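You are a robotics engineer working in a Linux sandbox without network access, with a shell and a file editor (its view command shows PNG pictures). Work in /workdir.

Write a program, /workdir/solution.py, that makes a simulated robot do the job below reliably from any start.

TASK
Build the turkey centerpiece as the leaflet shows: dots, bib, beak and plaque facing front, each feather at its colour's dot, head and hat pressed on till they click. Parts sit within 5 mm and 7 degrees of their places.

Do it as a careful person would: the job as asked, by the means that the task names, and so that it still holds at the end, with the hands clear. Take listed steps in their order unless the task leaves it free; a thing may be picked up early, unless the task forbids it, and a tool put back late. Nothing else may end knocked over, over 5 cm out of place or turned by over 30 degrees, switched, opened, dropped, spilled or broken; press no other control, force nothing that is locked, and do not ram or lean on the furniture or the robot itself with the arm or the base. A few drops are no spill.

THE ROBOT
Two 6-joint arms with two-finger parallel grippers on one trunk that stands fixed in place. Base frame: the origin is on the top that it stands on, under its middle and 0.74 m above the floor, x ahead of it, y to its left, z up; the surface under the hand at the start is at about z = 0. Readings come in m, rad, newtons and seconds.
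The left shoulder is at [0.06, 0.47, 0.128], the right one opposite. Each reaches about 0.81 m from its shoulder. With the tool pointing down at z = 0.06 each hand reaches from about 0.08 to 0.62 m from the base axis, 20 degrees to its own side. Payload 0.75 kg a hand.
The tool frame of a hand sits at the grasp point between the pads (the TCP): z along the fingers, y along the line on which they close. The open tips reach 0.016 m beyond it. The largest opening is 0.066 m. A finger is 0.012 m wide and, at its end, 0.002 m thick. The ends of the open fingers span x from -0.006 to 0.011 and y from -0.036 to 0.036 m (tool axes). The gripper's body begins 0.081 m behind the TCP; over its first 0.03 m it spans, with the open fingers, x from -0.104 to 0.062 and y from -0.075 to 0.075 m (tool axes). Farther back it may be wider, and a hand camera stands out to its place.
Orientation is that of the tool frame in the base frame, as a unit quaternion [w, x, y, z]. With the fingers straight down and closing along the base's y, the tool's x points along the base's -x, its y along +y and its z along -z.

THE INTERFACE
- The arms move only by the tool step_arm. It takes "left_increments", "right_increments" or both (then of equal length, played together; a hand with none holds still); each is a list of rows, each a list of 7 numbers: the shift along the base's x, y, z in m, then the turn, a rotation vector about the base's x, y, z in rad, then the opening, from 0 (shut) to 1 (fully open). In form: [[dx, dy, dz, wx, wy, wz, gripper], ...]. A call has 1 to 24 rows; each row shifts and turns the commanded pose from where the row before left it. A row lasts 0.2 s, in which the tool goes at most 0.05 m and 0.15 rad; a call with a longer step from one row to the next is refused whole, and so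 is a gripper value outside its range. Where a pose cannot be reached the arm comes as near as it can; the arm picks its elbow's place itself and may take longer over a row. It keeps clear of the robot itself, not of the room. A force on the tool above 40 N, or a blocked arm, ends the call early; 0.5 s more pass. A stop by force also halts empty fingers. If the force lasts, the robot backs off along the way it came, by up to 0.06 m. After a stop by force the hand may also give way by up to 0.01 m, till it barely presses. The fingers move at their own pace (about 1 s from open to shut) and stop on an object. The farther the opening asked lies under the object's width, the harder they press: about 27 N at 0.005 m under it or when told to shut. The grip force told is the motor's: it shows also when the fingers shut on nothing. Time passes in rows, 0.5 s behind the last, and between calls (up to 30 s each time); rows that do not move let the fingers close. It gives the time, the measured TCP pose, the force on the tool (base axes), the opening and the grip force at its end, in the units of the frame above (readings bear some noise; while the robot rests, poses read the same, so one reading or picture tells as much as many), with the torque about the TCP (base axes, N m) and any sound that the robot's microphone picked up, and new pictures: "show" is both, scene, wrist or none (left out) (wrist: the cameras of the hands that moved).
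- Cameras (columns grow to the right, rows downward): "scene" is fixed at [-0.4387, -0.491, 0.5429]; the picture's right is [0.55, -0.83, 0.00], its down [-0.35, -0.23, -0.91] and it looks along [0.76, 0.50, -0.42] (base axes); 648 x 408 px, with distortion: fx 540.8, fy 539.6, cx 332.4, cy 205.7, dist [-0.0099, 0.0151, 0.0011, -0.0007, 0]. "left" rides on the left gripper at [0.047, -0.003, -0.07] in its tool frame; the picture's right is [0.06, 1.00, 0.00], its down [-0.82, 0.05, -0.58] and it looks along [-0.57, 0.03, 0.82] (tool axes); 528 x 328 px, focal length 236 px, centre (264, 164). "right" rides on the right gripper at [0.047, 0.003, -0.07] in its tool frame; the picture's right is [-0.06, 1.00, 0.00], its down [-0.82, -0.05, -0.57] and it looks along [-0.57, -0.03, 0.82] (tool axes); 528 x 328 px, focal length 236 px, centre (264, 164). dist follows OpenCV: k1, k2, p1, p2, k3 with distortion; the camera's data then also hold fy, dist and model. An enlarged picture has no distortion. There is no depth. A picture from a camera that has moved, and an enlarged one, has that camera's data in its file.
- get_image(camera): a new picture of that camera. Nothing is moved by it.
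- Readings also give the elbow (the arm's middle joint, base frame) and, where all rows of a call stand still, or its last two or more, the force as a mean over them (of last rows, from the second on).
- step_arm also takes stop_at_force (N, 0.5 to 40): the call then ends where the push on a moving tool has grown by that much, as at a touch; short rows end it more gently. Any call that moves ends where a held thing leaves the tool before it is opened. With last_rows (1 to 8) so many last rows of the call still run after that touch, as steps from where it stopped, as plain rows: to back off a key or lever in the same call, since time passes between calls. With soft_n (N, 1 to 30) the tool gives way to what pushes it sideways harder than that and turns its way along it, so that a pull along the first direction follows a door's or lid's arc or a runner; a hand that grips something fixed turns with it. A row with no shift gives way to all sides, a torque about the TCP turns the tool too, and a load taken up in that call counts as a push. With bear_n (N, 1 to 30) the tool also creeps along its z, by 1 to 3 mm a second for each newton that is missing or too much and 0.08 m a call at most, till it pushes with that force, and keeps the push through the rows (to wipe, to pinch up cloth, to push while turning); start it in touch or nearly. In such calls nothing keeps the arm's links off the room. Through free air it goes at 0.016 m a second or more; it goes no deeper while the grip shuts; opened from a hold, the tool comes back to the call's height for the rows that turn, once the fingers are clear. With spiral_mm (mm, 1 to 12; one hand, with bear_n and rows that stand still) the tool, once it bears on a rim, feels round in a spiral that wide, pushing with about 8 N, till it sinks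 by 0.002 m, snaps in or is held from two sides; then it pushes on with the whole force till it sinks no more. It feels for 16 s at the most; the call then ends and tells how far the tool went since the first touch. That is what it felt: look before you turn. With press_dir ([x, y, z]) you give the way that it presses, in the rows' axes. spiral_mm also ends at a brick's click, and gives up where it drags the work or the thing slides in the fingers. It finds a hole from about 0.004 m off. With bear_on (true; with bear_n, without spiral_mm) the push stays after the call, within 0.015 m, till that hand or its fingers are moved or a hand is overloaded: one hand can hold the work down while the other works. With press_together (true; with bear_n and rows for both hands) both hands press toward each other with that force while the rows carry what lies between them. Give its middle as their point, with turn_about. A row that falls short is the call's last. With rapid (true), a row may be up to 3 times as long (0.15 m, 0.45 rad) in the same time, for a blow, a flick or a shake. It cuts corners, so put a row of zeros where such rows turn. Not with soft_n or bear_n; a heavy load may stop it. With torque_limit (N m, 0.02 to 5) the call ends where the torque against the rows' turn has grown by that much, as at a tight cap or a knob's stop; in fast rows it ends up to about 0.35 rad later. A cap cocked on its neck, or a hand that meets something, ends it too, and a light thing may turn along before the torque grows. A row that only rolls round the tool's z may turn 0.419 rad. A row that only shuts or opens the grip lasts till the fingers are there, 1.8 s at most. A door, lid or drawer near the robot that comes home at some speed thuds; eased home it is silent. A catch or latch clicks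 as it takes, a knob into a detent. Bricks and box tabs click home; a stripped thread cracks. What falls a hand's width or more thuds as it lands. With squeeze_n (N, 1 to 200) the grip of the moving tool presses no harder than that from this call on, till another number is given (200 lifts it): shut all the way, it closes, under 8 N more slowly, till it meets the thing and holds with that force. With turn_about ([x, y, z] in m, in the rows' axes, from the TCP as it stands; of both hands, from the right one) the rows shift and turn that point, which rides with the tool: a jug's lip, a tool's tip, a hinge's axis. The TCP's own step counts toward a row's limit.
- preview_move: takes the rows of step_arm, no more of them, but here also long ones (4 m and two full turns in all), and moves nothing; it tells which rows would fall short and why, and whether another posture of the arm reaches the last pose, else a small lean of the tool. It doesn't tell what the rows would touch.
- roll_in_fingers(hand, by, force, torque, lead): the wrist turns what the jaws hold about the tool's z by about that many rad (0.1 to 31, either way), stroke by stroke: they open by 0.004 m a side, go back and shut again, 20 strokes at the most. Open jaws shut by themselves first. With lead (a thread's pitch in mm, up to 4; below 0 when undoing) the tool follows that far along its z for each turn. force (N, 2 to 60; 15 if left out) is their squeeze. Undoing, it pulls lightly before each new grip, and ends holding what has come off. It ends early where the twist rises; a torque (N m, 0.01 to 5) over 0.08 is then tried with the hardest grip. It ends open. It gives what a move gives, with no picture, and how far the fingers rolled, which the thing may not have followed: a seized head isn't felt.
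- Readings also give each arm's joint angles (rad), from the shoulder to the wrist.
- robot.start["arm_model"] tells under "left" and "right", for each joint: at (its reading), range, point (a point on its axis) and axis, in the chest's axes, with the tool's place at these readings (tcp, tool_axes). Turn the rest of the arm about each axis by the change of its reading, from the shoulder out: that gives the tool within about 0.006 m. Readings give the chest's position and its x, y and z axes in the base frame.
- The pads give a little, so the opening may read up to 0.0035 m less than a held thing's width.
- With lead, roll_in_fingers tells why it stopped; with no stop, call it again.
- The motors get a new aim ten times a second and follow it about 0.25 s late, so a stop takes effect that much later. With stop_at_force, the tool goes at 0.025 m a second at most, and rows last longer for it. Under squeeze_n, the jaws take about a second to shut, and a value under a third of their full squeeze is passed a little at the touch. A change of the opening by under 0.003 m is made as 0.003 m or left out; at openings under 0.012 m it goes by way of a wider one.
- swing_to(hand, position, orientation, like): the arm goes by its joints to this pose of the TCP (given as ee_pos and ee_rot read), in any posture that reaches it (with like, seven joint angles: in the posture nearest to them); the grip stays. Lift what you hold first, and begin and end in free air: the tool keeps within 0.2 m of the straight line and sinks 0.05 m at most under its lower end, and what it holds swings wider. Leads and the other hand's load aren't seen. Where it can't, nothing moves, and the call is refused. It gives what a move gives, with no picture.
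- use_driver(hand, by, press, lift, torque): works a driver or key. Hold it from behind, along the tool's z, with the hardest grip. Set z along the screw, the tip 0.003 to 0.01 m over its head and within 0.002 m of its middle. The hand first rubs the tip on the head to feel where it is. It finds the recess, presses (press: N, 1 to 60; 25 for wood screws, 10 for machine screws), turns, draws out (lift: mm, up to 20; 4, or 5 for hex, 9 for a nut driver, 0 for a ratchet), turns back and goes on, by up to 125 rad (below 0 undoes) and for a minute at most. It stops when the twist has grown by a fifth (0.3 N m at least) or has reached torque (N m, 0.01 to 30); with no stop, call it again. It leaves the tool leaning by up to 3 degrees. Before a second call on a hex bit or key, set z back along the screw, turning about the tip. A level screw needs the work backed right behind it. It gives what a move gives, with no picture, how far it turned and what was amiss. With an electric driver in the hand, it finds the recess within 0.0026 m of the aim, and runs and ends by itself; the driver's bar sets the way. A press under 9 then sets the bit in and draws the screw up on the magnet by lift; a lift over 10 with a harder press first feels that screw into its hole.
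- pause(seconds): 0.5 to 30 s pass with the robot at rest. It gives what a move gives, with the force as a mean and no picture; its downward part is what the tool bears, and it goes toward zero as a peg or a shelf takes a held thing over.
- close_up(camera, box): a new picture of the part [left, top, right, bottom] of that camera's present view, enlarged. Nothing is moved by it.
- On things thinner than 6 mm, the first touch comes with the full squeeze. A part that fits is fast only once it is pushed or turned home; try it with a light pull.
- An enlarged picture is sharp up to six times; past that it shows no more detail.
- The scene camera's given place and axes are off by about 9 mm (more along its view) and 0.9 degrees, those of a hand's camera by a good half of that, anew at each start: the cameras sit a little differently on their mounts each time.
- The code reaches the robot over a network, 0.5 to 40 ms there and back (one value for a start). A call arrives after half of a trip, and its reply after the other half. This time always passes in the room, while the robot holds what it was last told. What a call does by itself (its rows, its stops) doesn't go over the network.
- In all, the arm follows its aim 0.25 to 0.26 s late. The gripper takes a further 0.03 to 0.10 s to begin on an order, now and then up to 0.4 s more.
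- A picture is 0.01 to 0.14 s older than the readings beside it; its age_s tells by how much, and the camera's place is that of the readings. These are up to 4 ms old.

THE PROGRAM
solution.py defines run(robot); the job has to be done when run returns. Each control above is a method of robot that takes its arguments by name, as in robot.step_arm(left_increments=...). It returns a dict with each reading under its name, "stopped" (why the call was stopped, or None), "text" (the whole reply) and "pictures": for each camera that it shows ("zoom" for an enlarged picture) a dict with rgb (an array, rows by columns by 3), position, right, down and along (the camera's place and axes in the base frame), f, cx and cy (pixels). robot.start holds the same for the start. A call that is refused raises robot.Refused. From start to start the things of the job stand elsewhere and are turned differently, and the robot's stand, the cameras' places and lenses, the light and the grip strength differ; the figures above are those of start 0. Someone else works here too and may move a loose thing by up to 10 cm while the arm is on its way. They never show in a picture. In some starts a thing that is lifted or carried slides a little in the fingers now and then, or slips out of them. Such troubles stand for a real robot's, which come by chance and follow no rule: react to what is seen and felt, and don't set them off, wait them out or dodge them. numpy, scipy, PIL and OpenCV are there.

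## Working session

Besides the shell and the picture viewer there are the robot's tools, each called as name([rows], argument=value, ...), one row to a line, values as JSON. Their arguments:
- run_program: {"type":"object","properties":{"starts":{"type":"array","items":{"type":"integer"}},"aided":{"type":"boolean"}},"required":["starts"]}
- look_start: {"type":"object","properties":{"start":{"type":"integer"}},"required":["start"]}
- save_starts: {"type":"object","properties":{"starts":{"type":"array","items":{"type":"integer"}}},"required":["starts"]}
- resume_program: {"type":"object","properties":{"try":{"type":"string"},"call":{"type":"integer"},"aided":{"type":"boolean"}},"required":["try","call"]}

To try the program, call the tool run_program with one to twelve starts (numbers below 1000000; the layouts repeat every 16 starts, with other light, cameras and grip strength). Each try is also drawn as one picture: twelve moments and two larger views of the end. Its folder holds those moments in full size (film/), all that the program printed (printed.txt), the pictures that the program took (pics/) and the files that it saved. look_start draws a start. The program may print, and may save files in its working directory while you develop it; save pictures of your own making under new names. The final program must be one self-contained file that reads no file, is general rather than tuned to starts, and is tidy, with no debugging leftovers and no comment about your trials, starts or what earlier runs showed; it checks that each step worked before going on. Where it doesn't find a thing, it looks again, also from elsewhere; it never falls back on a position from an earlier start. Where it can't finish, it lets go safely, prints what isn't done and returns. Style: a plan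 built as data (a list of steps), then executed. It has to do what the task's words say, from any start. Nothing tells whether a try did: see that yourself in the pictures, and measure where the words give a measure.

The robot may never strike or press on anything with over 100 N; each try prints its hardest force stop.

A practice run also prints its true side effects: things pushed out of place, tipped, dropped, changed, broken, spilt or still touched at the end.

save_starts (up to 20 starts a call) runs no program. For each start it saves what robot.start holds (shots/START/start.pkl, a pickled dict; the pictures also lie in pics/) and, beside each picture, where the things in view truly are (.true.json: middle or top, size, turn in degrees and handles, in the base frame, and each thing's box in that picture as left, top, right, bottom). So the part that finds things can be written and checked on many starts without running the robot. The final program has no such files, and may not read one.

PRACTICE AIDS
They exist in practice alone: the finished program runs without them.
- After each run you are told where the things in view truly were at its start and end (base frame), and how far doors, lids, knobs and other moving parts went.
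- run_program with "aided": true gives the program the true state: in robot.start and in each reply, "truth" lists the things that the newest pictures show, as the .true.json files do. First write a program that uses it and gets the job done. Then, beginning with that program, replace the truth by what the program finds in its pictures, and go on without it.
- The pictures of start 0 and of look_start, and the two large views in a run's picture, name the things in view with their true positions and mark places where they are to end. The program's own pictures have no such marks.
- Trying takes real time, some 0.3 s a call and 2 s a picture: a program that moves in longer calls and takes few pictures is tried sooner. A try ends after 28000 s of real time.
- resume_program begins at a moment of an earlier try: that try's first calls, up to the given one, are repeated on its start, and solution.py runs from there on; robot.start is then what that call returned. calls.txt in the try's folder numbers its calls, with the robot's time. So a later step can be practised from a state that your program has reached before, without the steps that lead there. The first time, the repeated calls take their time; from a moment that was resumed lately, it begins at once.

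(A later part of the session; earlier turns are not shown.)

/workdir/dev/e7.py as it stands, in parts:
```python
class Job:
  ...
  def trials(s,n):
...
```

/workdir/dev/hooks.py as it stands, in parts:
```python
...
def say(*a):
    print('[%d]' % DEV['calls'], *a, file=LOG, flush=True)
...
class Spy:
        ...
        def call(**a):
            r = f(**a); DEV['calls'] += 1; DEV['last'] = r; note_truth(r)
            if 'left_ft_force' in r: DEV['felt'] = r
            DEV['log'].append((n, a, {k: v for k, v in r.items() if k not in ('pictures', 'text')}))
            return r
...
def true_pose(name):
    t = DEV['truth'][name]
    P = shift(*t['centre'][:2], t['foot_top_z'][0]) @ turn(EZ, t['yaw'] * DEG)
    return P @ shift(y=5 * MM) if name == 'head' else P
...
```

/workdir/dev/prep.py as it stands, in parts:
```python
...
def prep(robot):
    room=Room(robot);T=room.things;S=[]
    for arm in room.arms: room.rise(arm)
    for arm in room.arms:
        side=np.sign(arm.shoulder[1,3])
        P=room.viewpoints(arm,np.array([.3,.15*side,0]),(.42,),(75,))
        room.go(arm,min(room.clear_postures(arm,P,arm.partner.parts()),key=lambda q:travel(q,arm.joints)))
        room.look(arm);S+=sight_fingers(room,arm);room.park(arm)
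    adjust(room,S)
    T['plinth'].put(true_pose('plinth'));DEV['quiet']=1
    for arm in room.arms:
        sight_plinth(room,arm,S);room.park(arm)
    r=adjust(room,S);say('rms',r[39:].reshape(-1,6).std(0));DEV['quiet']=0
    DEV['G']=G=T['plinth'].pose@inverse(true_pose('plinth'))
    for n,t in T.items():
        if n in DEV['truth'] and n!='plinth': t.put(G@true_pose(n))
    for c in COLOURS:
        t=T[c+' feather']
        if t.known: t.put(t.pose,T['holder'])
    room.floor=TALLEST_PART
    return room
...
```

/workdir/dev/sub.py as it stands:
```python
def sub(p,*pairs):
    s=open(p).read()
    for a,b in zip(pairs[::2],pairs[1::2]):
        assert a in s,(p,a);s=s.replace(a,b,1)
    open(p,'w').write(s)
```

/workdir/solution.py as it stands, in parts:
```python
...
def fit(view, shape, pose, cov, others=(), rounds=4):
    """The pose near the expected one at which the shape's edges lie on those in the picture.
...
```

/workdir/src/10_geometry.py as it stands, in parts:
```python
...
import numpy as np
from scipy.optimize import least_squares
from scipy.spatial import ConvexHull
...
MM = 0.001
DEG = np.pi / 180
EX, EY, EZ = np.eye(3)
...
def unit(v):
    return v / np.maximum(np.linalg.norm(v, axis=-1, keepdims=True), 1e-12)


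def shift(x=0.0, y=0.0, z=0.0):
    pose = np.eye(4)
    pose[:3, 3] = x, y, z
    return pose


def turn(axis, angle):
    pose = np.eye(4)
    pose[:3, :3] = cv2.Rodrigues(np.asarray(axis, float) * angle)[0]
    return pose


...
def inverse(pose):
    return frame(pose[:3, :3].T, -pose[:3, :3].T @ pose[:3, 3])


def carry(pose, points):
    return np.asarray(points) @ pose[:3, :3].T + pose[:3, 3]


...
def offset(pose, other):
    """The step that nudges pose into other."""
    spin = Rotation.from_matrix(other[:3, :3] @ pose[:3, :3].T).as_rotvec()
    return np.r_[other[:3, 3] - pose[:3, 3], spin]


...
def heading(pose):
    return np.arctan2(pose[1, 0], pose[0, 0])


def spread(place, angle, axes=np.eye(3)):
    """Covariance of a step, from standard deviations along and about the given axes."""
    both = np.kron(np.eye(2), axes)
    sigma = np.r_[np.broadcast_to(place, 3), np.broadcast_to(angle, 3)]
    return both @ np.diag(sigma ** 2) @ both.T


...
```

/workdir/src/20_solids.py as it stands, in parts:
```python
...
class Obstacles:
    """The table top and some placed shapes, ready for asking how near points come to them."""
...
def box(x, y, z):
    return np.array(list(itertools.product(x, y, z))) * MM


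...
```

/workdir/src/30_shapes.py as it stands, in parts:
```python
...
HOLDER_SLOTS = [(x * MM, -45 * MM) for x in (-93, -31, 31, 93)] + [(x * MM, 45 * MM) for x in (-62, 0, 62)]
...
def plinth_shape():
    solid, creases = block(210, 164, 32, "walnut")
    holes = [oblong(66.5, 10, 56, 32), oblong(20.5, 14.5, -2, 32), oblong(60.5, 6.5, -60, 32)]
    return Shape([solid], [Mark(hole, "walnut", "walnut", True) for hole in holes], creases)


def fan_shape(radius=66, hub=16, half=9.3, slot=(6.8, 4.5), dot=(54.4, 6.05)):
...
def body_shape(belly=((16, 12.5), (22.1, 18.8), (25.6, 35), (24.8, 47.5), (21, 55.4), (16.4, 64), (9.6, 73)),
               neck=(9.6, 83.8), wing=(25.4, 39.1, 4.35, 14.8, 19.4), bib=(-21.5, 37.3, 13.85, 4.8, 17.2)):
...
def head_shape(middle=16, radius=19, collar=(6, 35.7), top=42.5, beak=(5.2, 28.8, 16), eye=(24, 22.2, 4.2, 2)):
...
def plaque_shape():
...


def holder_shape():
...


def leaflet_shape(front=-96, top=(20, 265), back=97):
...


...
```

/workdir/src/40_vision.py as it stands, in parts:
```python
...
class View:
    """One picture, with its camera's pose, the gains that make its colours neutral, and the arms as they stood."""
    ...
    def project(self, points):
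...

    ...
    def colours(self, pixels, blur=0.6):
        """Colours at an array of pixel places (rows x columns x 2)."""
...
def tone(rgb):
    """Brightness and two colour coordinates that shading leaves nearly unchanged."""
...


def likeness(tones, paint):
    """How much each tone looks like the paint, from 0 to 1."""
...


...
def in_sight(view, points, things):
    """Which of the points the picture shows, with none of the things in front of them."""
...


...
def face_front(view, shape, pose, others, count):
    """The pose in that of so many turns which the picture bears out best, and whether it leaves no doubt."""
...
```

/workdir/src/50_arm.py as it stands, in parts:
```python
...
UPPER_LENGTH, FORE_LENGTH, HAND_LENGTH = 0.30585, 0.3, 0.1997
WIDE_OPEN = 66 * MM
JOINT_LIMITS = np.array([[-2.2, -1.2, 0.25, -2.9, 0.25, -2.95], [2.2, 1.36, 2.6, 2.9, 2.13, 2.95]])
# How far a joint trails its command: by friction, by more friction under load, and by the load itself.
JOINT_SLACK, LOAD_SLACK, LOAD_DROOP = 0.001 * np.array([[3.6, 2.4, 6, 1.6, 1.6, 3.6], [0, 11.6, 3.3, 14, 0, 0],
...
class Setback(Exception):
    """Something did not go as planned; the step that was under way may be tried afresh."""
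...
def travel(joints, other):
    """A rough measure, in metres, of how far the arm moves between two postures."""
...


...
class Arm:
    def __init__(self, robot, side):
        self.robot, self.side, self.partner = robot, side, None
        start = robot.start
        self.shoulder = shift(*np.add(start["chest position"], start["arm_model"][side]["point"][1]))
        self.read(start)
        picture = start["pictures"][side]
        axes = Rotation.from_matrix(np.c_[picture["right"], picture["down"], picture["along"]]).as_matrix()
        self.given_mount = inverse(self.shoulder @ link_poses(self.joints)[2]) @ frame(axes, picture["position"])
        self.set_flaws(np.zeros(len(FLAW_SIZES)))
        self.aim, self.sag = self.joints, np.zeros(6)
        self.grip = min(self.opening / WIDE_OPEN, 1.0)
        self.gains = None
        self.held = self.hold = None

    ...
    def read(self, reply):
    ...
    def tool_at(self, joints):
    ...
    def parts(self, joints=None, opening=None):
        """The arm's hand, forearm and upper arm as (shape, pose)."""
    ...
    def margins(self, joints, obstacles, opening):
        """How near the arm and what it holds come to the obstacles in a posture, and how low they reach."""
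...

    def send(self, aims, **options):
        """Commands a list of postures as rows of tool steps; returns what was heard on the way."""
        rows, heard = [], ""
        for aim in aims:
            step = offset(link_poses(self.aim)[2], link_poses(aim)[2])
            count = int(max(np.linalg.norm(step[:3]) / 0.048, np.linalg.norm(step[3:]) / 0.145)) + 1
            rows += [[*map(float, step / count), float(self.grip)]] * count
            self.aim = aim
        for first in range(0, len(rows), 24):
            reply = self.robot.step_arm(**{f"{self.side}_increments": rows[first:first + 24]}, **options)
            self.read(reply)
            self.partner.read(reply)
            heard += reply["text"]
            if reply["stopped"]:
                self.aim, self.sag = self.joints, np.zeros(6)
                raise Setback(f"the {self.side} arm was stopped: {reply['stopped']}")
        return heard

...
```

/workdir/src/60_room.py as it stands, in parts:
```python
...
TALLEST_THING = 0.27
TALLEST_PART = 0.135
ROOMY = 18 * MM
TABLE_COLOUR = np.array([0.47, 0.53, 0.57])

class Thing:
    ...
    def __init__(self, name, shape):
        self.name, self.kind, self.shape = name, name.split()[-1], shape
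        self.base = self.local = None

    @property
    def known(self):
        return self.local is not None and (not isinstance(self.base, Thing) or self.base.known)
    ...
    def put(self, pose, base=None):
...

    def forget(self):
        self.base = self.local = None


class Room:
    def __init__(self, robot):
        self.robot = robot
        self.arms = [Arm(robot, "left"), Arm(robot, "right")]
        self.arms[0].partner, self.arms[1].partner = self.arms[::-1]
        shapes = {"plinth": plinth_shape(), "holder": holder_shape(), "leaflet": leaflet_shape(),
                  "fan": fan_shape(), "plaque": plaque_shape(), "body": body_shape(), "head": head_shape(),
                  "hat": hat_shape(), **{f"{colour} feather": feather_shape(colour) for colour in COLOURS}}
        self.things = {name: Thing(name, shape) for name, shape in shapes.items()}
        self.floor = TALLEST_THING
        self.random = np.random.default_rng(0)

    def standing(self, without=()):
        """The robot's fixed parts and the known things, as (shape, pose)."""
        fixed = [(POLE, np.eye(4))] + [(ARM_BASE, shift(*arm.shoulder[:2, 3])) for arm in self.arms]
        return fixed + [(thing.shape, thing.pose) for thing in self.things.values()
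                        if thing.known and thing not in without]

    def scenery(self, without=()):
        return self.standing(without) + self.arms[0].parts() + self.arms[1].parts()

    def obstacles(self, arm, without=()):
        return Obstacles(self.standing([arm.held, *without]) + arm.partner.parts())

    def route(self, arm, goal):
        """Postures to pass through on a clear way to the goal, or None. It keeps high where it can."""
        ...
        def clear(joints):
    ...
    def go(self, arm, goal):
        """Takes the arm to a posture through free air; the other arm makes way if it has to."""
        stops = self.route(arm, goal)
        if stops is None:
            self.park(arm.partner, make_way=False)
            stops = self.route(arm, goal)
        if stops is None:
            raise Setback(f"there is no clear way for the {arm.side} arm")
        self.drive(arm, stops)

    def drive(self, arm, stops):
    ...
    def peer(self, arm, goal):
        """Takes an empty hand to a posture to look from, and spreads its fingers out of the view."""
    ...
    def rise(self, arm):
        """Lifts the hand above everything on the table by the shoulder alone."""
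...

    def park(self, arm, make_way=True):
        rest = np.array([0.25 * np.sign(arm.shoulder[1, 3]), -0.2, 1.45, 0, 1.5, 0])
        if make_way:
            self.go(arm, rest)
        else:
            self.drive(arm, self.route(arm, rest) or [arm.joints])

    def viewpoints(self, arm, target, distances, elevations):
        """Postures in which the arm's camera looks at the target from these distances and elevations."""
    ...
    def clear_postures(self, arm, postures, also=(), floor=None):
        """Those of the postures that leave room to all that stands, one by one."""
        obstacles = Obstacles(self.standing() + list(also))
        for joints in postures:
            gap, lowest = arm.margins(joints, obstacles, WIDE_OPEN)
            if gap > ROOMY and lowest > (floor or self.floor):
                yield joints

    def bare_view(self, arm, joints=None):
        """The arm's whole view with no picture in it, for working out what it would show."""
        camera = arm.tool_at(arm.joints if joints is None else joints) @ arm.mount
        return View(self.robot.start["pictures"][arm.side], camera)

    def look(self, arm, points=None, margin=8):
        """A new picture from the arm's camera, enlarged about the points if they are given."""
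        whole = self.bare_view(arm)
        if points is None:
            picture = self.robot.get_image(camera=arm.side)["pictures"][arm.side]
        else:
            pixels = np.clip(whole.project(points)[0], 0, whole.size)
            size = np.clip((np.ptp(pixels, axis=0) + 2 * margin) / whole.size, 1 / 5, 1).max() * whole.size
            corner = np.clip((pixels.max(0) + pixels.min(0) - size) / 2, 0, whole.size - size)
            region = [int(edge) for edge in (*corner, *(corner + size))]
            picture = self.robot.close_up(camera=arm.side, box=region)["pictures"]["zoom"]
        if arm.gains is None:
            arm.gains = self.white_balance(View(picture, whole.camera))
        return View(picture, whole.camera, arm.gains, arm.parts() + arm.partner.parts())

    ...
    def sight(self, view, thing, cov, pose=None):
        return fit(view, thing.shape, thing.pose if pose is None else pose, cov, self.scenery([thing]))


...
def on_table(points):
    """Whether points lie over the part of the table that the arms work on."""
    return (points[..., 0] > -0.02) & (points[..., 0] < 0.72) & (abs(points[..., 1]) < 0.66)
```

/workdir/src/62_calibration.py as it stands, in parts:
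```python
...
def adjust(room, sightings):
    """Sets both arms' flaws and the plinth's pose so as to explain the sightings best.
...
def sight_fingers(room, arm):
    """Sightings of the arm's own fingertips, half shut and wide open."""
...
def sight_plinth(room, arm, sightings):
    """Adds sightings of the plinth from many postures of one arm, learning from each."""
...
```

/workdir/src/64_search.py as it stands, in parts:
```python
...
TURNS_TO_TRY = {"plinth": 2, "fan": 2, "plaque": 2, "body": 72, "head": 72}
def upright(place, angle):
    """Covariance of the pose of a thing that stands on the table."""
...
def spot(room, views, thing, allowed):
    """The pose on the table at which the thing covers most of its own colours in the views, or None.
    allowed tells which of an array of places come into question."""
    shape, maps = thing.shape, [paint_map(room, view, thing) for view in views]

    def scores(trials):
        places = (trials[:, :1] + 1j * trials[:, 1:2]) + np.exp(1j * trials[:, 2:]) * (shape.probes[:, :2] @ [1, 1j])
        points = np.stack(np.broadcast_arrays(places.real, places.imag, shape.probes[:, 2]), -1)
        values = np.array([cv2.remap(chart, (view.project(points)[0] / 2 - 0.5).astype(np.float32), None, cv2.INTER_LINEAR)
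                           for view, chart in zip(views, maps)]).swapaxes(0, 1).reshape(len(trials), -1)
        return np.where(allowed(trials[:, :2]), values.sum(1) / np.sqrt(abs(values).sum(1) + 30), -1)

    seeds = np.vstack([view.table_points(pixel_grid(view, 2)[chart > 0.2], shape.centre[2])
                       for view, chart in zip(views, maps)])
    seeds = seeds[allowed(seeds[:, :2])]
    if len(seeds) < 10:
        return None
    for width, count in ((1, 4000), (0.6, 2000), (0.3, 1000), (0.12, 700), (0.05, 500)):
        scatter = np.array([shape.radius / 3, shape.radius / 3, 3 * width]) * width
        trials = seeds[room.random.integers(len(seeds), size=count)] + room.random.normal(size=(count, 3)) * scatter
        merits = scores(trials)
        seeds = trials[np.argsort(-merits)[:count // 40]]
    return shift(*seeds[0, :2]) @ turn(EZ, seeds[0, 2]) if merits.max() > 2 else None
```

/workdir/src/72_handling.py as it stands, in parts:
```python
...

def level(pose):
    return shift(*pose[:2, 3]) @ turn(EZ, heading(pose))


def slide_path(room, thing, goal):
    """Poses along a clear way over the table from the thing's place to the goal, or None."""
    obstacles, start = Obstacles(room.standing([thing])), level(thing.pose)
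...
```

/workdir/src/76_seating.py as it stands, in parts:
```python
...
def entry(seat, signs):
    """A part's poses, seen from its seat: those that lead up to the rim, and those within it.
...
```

```bash
cd /workdir; python3 - <<'E'
exec(open('dev/sub.py').read())
sub('src/64_search.py','''    allowed tells which of an array of places come into question."""''','''    allowed tells which of an array of places come into question. A leaflet is taken to face the robot."""''',
'''        return np.where(allowed(trials[:, :2]), values''','''        readable = (thing.kind != "leaflet") | (np.sin(trials[:, 2] - np.arctan2(trials[:, 1], trials[:, 0])) < -0.3)
        return np.where(allowed(trials[:, :2]) & readable, values''')
open('src/64_search.py','a').write('''

def survey(room):
    """Whole pictures from above that between them show all of the table; other ones at each call."""
    places = box(range(40, 720, 40), range(-620, 640, 40), (20,))
    wanted, views = np.ones(len(places)), []
    for arm in room.free_arms:
        room.park(arm.partner)
        side = np.sign(arm.shoulder[1, 3])
        postures = [joints for target in box((200, 450), (100 * side, 420 * side), (0,))
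                    for joints in room.viewpoints(arm, target, (0.43,), (65, 80))]
        postures = room.clear_postures(arm, room.random.permutation(postures), arm.partner.parts())
        postures = list(itertools.islice(postures, 80))
        shown = np.array([in_sight(view, places, view.arms) / (1 + (cdist(places, [view.camera[:3, 3]])[:, 0] / 0.55) ** 6)
                          for view in (room.bare_view(arm, joints) for joints in postures)])
        for _ in range(4):
            best = (shown @ wanted / (1 + 0.3 * travel(arm.joints, postures))).argmax()
            room.peer(arm, postures[best])
            views.append(room.look(arm))
            wanted *= 1 - 0.7 * shown[best]
    return views


def go_and_see(room, thing, pose, tried, elevations=(45, 58, 72)):
    """Takes a free hand to where its camera shows a thing at this pose well, and returns that arm.
    It shuns the directions in tried, and adds the new one."""
    middle, marks, reach = carry(pose, thing.shape.centre), carry(pose, thing.shape.probes), 0.2 + thing.shape.radius
    flat = thing.kind in ("fan", "plaque", "holder", "feather")
    others, ranked, best = room.standing(room.load_of(thing)), [], (-np.inf,)
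    for arm in room.free_arms:
        for joints in room.viewpoints(arm, middle, (reach, reach + 0.06, reach + 0.12), elevations):
            away = (arm.tool_at(joints) @ arm.mount)[:3, 3] - middle
            merit = flat * abs(unit(away) @ pose[:3, 1]) - 2 * np.linalg.norm(away) - 0.3 * travel(arm.joints, joints)
            merit -= sum(np.exp(4 * (unit(away) @ way - 1)) for way in tried)
            ranked.append((merit, arm, joints, unit(away)))
    obstacles = {arm: Obstacles(others + [(thing.shape, pose)] + arm.partner.parts(arm.partner.rest)) for arm in room.arms}
    for merit, arm, joints, way in sorted(ranked, key=lambda entry: -entry[0]):
        if merit > best[0] and arm.is_clear(joints, obstacles[arm], room.floor):
            view = room.bare_view(arm, joints)
            merit -= 2 * np.mean(~in_sight(view, marks, others + view.arms[:3]))
            best = max(best, (merit, arm, joints, way), key=lambda entry: entry[0])
    if len(best) == 1:
        raise Setback(f"no hand can get a view of the {thing.name}")
    _, arm, joints, way = best
    tried.append(way)
    room.park(arm.partner)
    room.peer(arm, joints)
    return arm


def identify(room, thing, guess):
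    """Has a close look at where a thing seems to be. Tells whether it is there, and if so puts it down as known."""
    tried, unsure = [], 0
    while len(tried) < 2 + min(unsure, 3):
        arm = go_and_see(room, thing, guess, tried)
        rough = spot(room, [room.look(arm)], thing, lambda places: cdist(places, [guess[:2, 3]])[:, 0] < 0.13)
        if rough is None:
            return False
        view = room.look(arm, carry(rough, thing.shape.points), 20)
        turns, others = TURNS_TO_TRY.get(thing.kind, 1), room.scenery([thing])
        found = fit(view, thing.shape, rough, upright(2 * MM + thing.shape.radius / 20, 4 * DEG), others)
        pose, sure = face_front(view, thing.shape, found.pose, others, turns) if turns > 1 else (found.pose, True)
        found = room.sight(view, thing, upright(2 * MM, (10 if turns > 2 else 2) * DEG), pose)
        if sure and found.support > 0.6:
            thing.put(level(found.pose))
            return True
        guess, unsure = rough, unsure + (found.support > 0.45)
    return False


def find(room, thing, views):
    """Finds a thing near where it last was, or else in the views of the whole table, which it renews if need be."""
    if thing.last_seen is not None and identify(room, thing, level(thing.last_seen)):
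        return
    for _ in range(3):
        views[:] = views or survey(room)
        refuted = [(9, 9)]
        for _ in range(3):
            guess = spot(room, views, thing, lambda places: on_table(places) & (cdist(places, refuted).min(1) > 0.08))
            if guess is None:
                break
            if identify(room, thing, guess):
                return
            refuted.append(guess[:2, 3])
        views.clear()
    raise Setback(f"the {thing.name} is nowhere to be seen")


def find_feathers(room, feathers):
    """Finds which slot of the holder each of the feathers stands in, and how it leans."""
    holder, tried = room.things["holder"], []
    blade = box((-7, 0, 7), (0,), range(50, 105, 9))
    while feathers:
        if len(tried) == 4:
            raise Setback(f"the {feathers[0].name} is not in the holder")
        arm = go_and_see(room, holder, holder.pose, tried, (50, 60))
        view = room.look(arm, carry(holder.pose, box((-120, 120), (-65, 65), (0, 125))))
        options = []
        for pose in (holder.pose, holder.pose @ turn(EZ, np.pi)):
            slots = [pose @ shift(x, y, 6 * MM) for x, y in HOLDER_SLOTS]
            tones = tone(view.colours(view.project(np.array([carry(slot, blade) for slot in slots]))[0]))
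            match = np.array([likeness(tones, feather.shape.solids[0].paint).mean(1) for feather in feathers])
            places = linear_sum_assignment(-match)[1]
            options.append((match[range(len(feathers)), places].sum(), [slots[place] for place in places]))
        for feather, slot in zip(feathers, max(options, key=lambda option: option[0])[1]):
            feather.put(slot, holder)
        for feather in feathers:
            found = room.sight(view, feather, spread([2 * MM, 2 * MM, 1 * MM], 4 * DEG))
            feather.put(found.pose, holder) if found.support > 0.55 else feather.forget()
        feathers = [feather for feather in feathers if not feather.known]


def find_missing(room):
    """Finds all that isn't known, the big things first."""
    views = []
    for thing in room.things.values():
        if thing.local is None and thing.kind != "feather":
            find(room, thing, views)
        if thing.kind == "holder":
            find_feathers(room, [other for other in room.things.values() if other.kind == "feather" and not other.known])
''')
sub('src/10_geometry.py','import least_squares','import least_squares, linear_sum_assignment','''def spread(''','''def level(pose):
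    """The pose stood upright on the table."""
    return shift(*pose[:2, 3]) @ turn(EZ, heading(pose))


def spread(''')
sub('src/72_handling.py','''def level(pose):
    return shift(*pose[:2, 3]) @ turn(EZ, heading(pose))


''','')
sub('src/50_arm.py','''WIDE_OPEN = 66 * MM
''','''WIDE_OPEN = 66 * MM
ROOMY = 18 * MM
''','''        self.gains = None
''','''        self.rest = np.array([0.25 * np.sign(self.shoulder[1, 3]), -0.2, 1.45, 0, 1.5, 0])
        self.gains = None
''','''    def send(self''','''    def is_clear(self, joints, obstacles, floor):
        gap, lowest = self.margins(joints, obstacles, WIDE_OPEN)
        return gap > ROOMY and lowest > floor

    def send(self''')
sub('src/60_room.py','ROOMY = 18 * MM\n','','''        self.base = self.local = None

    @property
    def known''','''        self.base = self.local = self.last_seen = None

    @property
    def known''','''    def forget(self):
        self.base = self.local = None
''','''    def forget(self):
        self.last_seen = self.pose if self.known else self.last_seen
        self.base = self.local = None

    def rides_on(self, other):
        return self is other or isinstance(self.base, Thing) and self.base.rides_on(other)
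''','''"plinth": plinth_shape(), "holder": holder_shape(), "leaflet": leaflet_shape(),
                  "fan": fan_shape(), "plaque": plaque_shape(), "body": body_shape(), "head": head_shape(),''','''"plinth": plinth_shape(), "leaflet": leaflet_shape(), "holder": holder_shape(),
                  "fan": fan_shape(), "body": body_shape(), "plaque": plaque_shape(), "head": head_shape(),''',
'''        self.floor = TALLEST_THING
        self.random = np.random.default_rng(0)
''','''        self.random = np.random.default_rng(0)

    @property
    def floor(self):
        """The height above which nothing unknown can stand."""
        return TALLEST_PART if self.things["plinth"].known and self.things["leaflet"].known else TALLEST_THING

    @property
    def free_arms(self):
        return [arm for arm in self.arms if not arm.held]

    def load_of(self, thing):
        """The thing and all that rides on it."""
        return [other for other in self.things.values() if other.rides_on(thing)]
''','''            self.park(arm.partner, make_way=False)
''','''            self.drive(arm.partner, self.route(arm.partner, arm.partner.rest) or [arm.partner.joints])
''','''    def park(self, arm, make_way=True):
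        rest = np.array([0.25 * np.sign(arm.shoulder[1, 3]), -0.2, 1.45, 0, 1.5, 0])
        if make_way:
            self.go(arm, rest)
        else:
            self.drive(arm, self.route(arm, rest) or [arm.joints])
''','''    def park(self, arm):
        if travel(arm.joints, arm.rest) > 15 * MM:
            self.go(arm, arm.rest)
''','''        for joints in postures:
            gap, lowest = arm.margins(joints, obstacles, WIDE_OPEN)
            if gap > ROOMY and lowest > (floor or self.floor):
                yield joints
''','''        return (joints for joints in postures if arm.is_clear(joints, obstacles, floor or self.floor))
''','''        camera = arm.tool_at(arm.joints if joints is None else joints) @ arm.mount
        return View(self.robot.start["pictures"][arm.side], camera)''','''        parts = arm.parts() if joints is None else arm.parts(joints, WIDE_OPEN)
        return View(self.robot.start["pictures"][arm.side], parts[0][1] @ arm.mount, arms=parts + arm.partner.parts())''',
'arm.gains, arm.parts() + arm.partner.parts())','arm.gains, whole.arms)',
'''        return fit(view, thing.shape, thing.pose if pose is None else pose, cov, self.scenery([thing]))''','''        """Fits a thing to a view. The head's outline doesn't show how it is turned, so its beak is sought first."""
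        pose, others = thing.pose if pose is None else pose, self.scenery([thing])
        found = fit(view, thing.shape, pose, cov, others)
        if thing.kind == "head":
            turned, sure = face_front(view, thing.shape, found.pose, others, 90)
            if sure:
                pose, cov = pose @ inverse(found.pose) @ turned, cov + spread(0, [0, 0, 4 * DEG], pose[:3, :3])
                found = fit(view, thing.shape, pose, cov, others)
        return found''',
'''(places[..., 0] > -0.02) & (points[..., 0] < 0.72)''' if 0 else '(points[..., 0] < 0.72)','(points[..., 0] < 0.75)')
E
cat > dev/e12.py <<'E'
def true_err(room,n):
    G=room.things['plinth'].pose@inverse(true_pose('plinth'));e=offset(G@true_pose(n),room.things[n].pose)
    return '%s %.1f/%.0f'%(n.split()[0],np.linalg.norm(e[:2])/MM,e[5]/DEG)
_identify=identify
def identify(room,thing,guess):
    ok=_identify(room,thing,guess);say('identify',thing.name,guess[:2,3],ok);return ok
def run2(robot):
    room=Room(robot);calibrate(room);find_missing(room)
    say(*[true_err(room,n) for n in room.things]);print(*[true_err(room,n) for n in room.things])
E
sed -i 's/^    room.floor=TALLEST_PART$//' dev/offline.py dev/prep.py
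cat >> src/64_search.py <<'E'


def calibrate(room):
    """Learns how each arm's readings err, from looks at its own fingers and at the plinth."""
    plinth, sightings = room.things["plinth"], []
    for arm in room.arms:
        room.rise(arm)
    for arm in room.arms:
        room.park(arm.partner)
        postures = room.viewpoints(arm, np.array([0.3, 0.15 * np.sign(arm.shoulder[1, 3]), 0]), (0.42,), (75,))
        room.go(arm, min(room.clear_postures(arm, postures, arm.partner.parts()), key=lambda q: travel(q, arm.joints)))
        room.look(arm)
        sightings += sight_fingers(room, arm)
    adjust(room, sightings)
    find(room, plinth, [])
    for arm in sorted(room.arms, key=lambda arm: -travel(arm.joints, arm.rest)):
        room.park(arm.partner)
        sight_plinth(room, arm, sightings)
E
./build.sh dev/hooks.py dev/e12.py; cat build.sh; python3 dev/f4.py | grep leaflet | cut -c1-40
```

```text
#!/bin/bash
# build.sh [dev files...]: solution.py = src + optional dev files
cd /workdir; cat src/*.py "$@" > solution.py; python3 -c "import ast;ast.parse(open('solution.py').read())"
0 plinth 6/0 leaflet 12/1 holder 9/1 fan
1 plinth 1/1 leaflet 9/-0 holder 4/-1 fa
2 plinth 1/-0 leaflet 12/-1 holder 4/-3 
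3 plinth 3/0 leaflet 13/-2 holder 3/0 fa
4 plinth 4/1 leaflet 8/0 holder 5/1 fan 
5 plinth 2/-1 leaflet 9/1 holder 6/-2 fa
6 plinth 1/1 leaflet 11/-1 holder 7/0 fa
7 plinth 2/0 leaflet 6/-1 holder 1/1 fan
```

```bash
cd /workdir && ls src dev && wc -l src/*.py && cat build.sh && cat src/00* src/10* src/20* 2>/dev/null
```

```text
dev:
a1.py
a2.py
a3.py
a4.py
a5.py
a6.py
a7.py
a8.py
a9.py
aims.py
aims2.py
b1.py
b2.py
b3.py
b4.py
b5.py
b6.py
c1.py
c2.py
c3.py
c4.py
c5.py
cal004.pkl
core.py
d1.py
d2.py
e1.py
e10.py
e11.py
e12.py
e2.py
e3.py
e4.py
e5.py
e6.py
e7.py
e8.py
e9.py
f1.py
f2.py
f3.py
f4.py
fake.py
frict.py
frict2.py
frict3.py
hooks.py
jumps.py
kin0.py
label.py
labels.pkl
ld.py
moves.py
offline.py
over.py
paintdata.pkl
paints.py
prep.py
res.pkl
sagfit.py
shapefit.py
shapes0.py
show.py
slip.py
stiff.py
stiff2.py
stiff3.py
sub.py
trace.py
yaws.py

src:
10_geometry.py
20_solids.py
30_shapes.py
40_vision.py
42_paints.py
50_arm.py
60_room.py
62_calibration.py
64_search.py
70_grips.py
72_handling.py
74_aligning.py
76_seating.py
  104 src/10_geometry.py
  136 src/20_solids.py
  127 src/30_shapes.py
  261 src/40_vision.py
   19 src/42_paints.py
  184 src/50_arm.py
  202 src/60_room.py
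   81 src/62_calibration.py
  185 src/64_search.py
   82 src/70_grips.py
   82 src/72_handling.py
   51 src/74_aligning.py
  104 src/76_seating.py
 1618 total
#!/bin/bash
# build.sh [dev files...]: solution.py = src + optional dev files
cd /workdir; cat src/*.py "$@" > solution.py; python3 -c "import ast;ast.parse(open('solution.py').read())"
import itertools
from dataclasses import dataclass, field
from functools import cached_property, lru_cache

import cv2
import numpy as np
from scipy.optimize import least_squares, linear_sum_assignment
from scipy.spatial import ConvexHull
from scipy.spatial.distance import cdist
from scipy.spatial.transform import Rotation

MM = 0.001
DEG = np.pi / 180
EX, EY, EZ = np.eye(3)


# ---------------------------------------------------------------- poses (4 x 4 matrices)

def unit(v):
    return v / np.maximum(np.linalg.norm(v, axis=-1, keepdims=True), 1e-12)


def shift(x=0.0, y=0.0, z=0.0):
    pose = np.eye(4)
    pose[:3, 3] = x, y, z
    return pose


def turn(axis, angle):
    pose = np.eye(4)
    pose[:3, :3] = cv2.Rodrigues(np.asarray(axis, float) * angle)[0]
    return pose


def frame(rotation, origin):
    pose = shift(*origin)
    pose[:3, :3] = rotation
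    return pose


def inverse(pose):
    return frame(pose[:3, :3].T, -pose[:3, :3].T @ pose[:3, 3])


def carry(pose, points):
    return np.asarray(points) @ pose[:3, :3].T + pose[:3, 3]


def nudge(pose, step):
    """The pose shifted by step[:3] and turned about its own origin by step[3:], in outer axes."""
    return frame(cv2.Rodrigues(np.array(step[3:], float))[0] @ pose[:3, :3], pose[:3, 3] + step[:3])


def offset(pose, other):
    """The step that nudges pose into other."""
    spin = Rotation.from_matrix(other[:3, :3] @ pose[:3, :3].T).as_rotvec()
    return np.r_[other[:3, 3] - pose[:3, 3], spin]


def apart(pose, other):
    """Distance and angle between two poses."""
    step = offset(pose, other)
    return np.linalg.norm(step[:3]), np.linalg.norm(step[3:])


def between(pose, other, spacing=2 * MM):
    """Evenly spaced poses from just after pose up to other."""
    step = offset(pose, other)
    count = int(max(np.linalg.norm(step[:3]), 0.15 * np.linalg.norm(step[3:])) / spacing) + 1
    return [nudge(pose, step * k / count) for k in range(1, count + 1)]


def pointing(along, across, origin):
    """The pose whose z runs along one direction and whose y lies nearest to another."""
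    z = unit(np.asarray(along, float))
    x = unit(np.cross(across, z))
    return frame(np.c_[x, np.cross(z, x), z], origin)


def bearing(azimuth, elevation):
    return np.array([np.cos(azimuth) * np.cos(elevation), np.sin(azimuth) * np.cos(elevation), np.sin(elevation)])


def heading(pose):
    return np.arctan2(pose[1, 0], pose[0, 0])


def level(pose):
    """The pose stood upright on the table."""
    return shift(*pose[:2, 3]) @ turn(EZ, heading(pose))


def spread(place, angle, axes=np.eye(3)):
    """Covariance of a step, from standard deviations along and about the given axes."""
    both = np.kron(np.eye(2), axes)
    sigma = np.r_[np.broadcast_to(place, 3), np.broadcast_to(angle, 3)]
    return both @ np.diag(sigma ** 2) @ both.T


def lever(arm):
    """Maps a step about one point to the same step about a point that lies arm away from it."""
    matrix = np.eye(6)
    matrix[:3, 3:] = np.cross(np.eye(3), arm).T
    return matrix


# ---------------------------------------------------------------- shapes made of convex solids

class Solid:
    """A convex piece of one paint."""

    def __init__(self, points, paint, outlined=True):
        self.points, self.paint, self.outlined = np.asarray(points, float), paint, outlined
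        self.planes = np.unique(ConvexHull(self.points).equations.round(7), axis=0)
        self.centre = (self.points.max(0) + self.points.min(0)) / 2
        self.radius = np.linalg.norm(self.points - self.centre, axis=1).max()

    def hit(self, eye, rays):
        """Distance along each unit ray at which it enters the solid; infinite where it misses."""
        depth = np.full(len(rays), np.inf)
        to_centre = self.centre - eye
        near = np.nonzero(to_centre @ to_centre - (rays @ to_centre) ** 2 < self.radius ** 2)[0]
        if len(near):
            slope = rays[near] @ self.planes[:, :3].T
            cut = -(self.planes[:, :3] @ eye + self.planes[:, 3]) / np.where(slope == 0, 1e-12, slope)
            enter = np.where(slope < 0, cut, -np.inf).max(1)
            leave = np.where(slope >= 0, cut, np.inf).min(1)
            depth[near] = np.where((enter < leave) & (enter > 0), enter, np.inf)
        return depth

    def skin(self, spacing):
        """Points all over the surface, about so far apart."""
        found = [self.points]
        for corners in self.points[ConvexHull(self.points).simplices]:
            count = int(1.5 * cdist(corners, corners).max() / spacing) + 1
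            shares = [(a, b, count - a - b) for a in range(count + 1) for b in range(count + 1 - a)]
            found.append(np.array(shares) @ corners / count)
        found = np.vstack(found)
        return found[np.unique(np.floor(found / spacing), axis=0, return_index=True)[1]]


@dataclass
class Mark:
    """A closed line on a surface (a hole's rim, a painted patch), anticlockwise seen from outside."""
    points: np.ndarray
    inner: str
    outer: str
    hole: bool = False
    facing: np.ndarray = field(init=False)

    def __post_init__(self):
        self.facing = unit(np.cross(self.points, np.roll(self.points, -1, 0)).sum(0))


class Shape:
    def __init__(self, solids, marks=(), creases=(), tells=()):
        """creases: sharp edges as (end, other end, one face's normal, the other's, paint).
        tells: small patches that only the front bears, as (points, normal, paint)."""
        self.solids, self.marks, self.creases, self.tells = list(solids), list(marks), list(creases), list(tells)
        self.points = np.vstack([solid.points for solid in self.solids])
        self.centre = (self.points.max(0) + self.points.min(0)) / 2
        self.radius = np.linalg.norm(self.points - self.centre, axis=1).max()

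    @cached_property
    def skin(self):
        return np.vstack([solid.skin(np.clip(solid.radius / 4, 5 * MM, 18 * MM)) for solid in self.solids])

    @cached_property
    def probes(self):
        """About a hundred points spread over the surface that shows."""
        skin = np.vstack([solid.skin(self.radius / 7) for solid in self.solids if solid.outlined])
        return np.random.default_rng(0).permutation(skin)[:100]


class Obstacles:
    """The table top and some placed shapes, ready for asking how near points come to them."""

    def __init__(self, things):
        placed = [(solid, pose) for shape, pose in things for solid in shape.solids]
        self.centres = np.array([carry(pose, solid.centre) for solid, pose in placed])
        self.radii = np.array([solid.radius for solid, _ in placed])
        self.planes = [solid.planes @ inverse(pose) for solid, pose in placed]

    def gap(self, points, enough=40 * MM):
        least = min(enough, points[:, 2].min())
        outside = cdist(self.centres, points) - self.radii[:, None]
        for index in np.nonzero(outside.min(1) < least)[0]:
            near, planes = points[outside[index] < least], self.planes[index]
            if len(near):
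                least = min(least, (near @ planes[:, :3].T + planes[:, 3]).max(1).min())
        return least


# The builders below take millimetres and give points in metres.

def box(x, y, z):
    return np.array(list(itertools.product(x, y, z))) * MM


def oblong(half_x, half_y, y=0.0, z=0.0):
    return np.array([[-half_x, y - half_y, z], [half_x, y - half_y, z],
                     [half_x, y + half_y, z], [-half_x, y + half_y, z]]) * MM


def ring(radius, z=0.0, count=24):
    angle = np.arange(count) * 2 * np.pi / count
    return np.c_[radius * np.cos(angle), radius * np.sin(angle), np.full(count, z)] * MM


def lathe(profile, count=24):
    return np.vstack([ring(radius, z, count) for radius, z in profile])


def ellipsoid(centre, radii, count=20):
    angle = np.linspace(0.06, np.pi - 0.06, count // 2 + 2)
    return lathe(zip(np.sin(angle), np.cos(angle)), count) * radii + np.array(centre) * MM


def slab(outline, half):
    """An outline in the x-z plane, made thick along y."""
    return np.array([[x, y, z] for y in (-half, half) for x, z in outline]) * MM


def slab_creases(outline, half, paint):
    """The rims of both faces of a slab whose outline runs anticlockwise in x, z."""
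    found = []
    for (x0, z0), (x1, z1) in zip(outline, np.roll(outline, -1, 0)):
        side = unit(np.array([z1 - z0, 0, x0 - x1]))
        for sign in (-1, 1):
            ends = np.array([[x0, sign * half, z0], [x1, sign * half, z1]]) * MM
            found.append((*ends, side, sign * EY, paint))
    return found


def block(length, width, height, paint):
    """The solid and the creases of a block that stands on the origin."""
    outline = np.array([[length / 2, 0], [length / 2, height], [-length / 2, height], [-length / 2, 0]])
    across = [(np.array([x, -width / 2, z]) * MM, np.array([x, width / 2, z]) * MM,
               np.sign(x) * EX, EZ if z else -EZ, paint) for x, z in outline]
    return Solid(slab(outline, width / 2), paint), slab_creases(outline, width / 2, paint) + across
```

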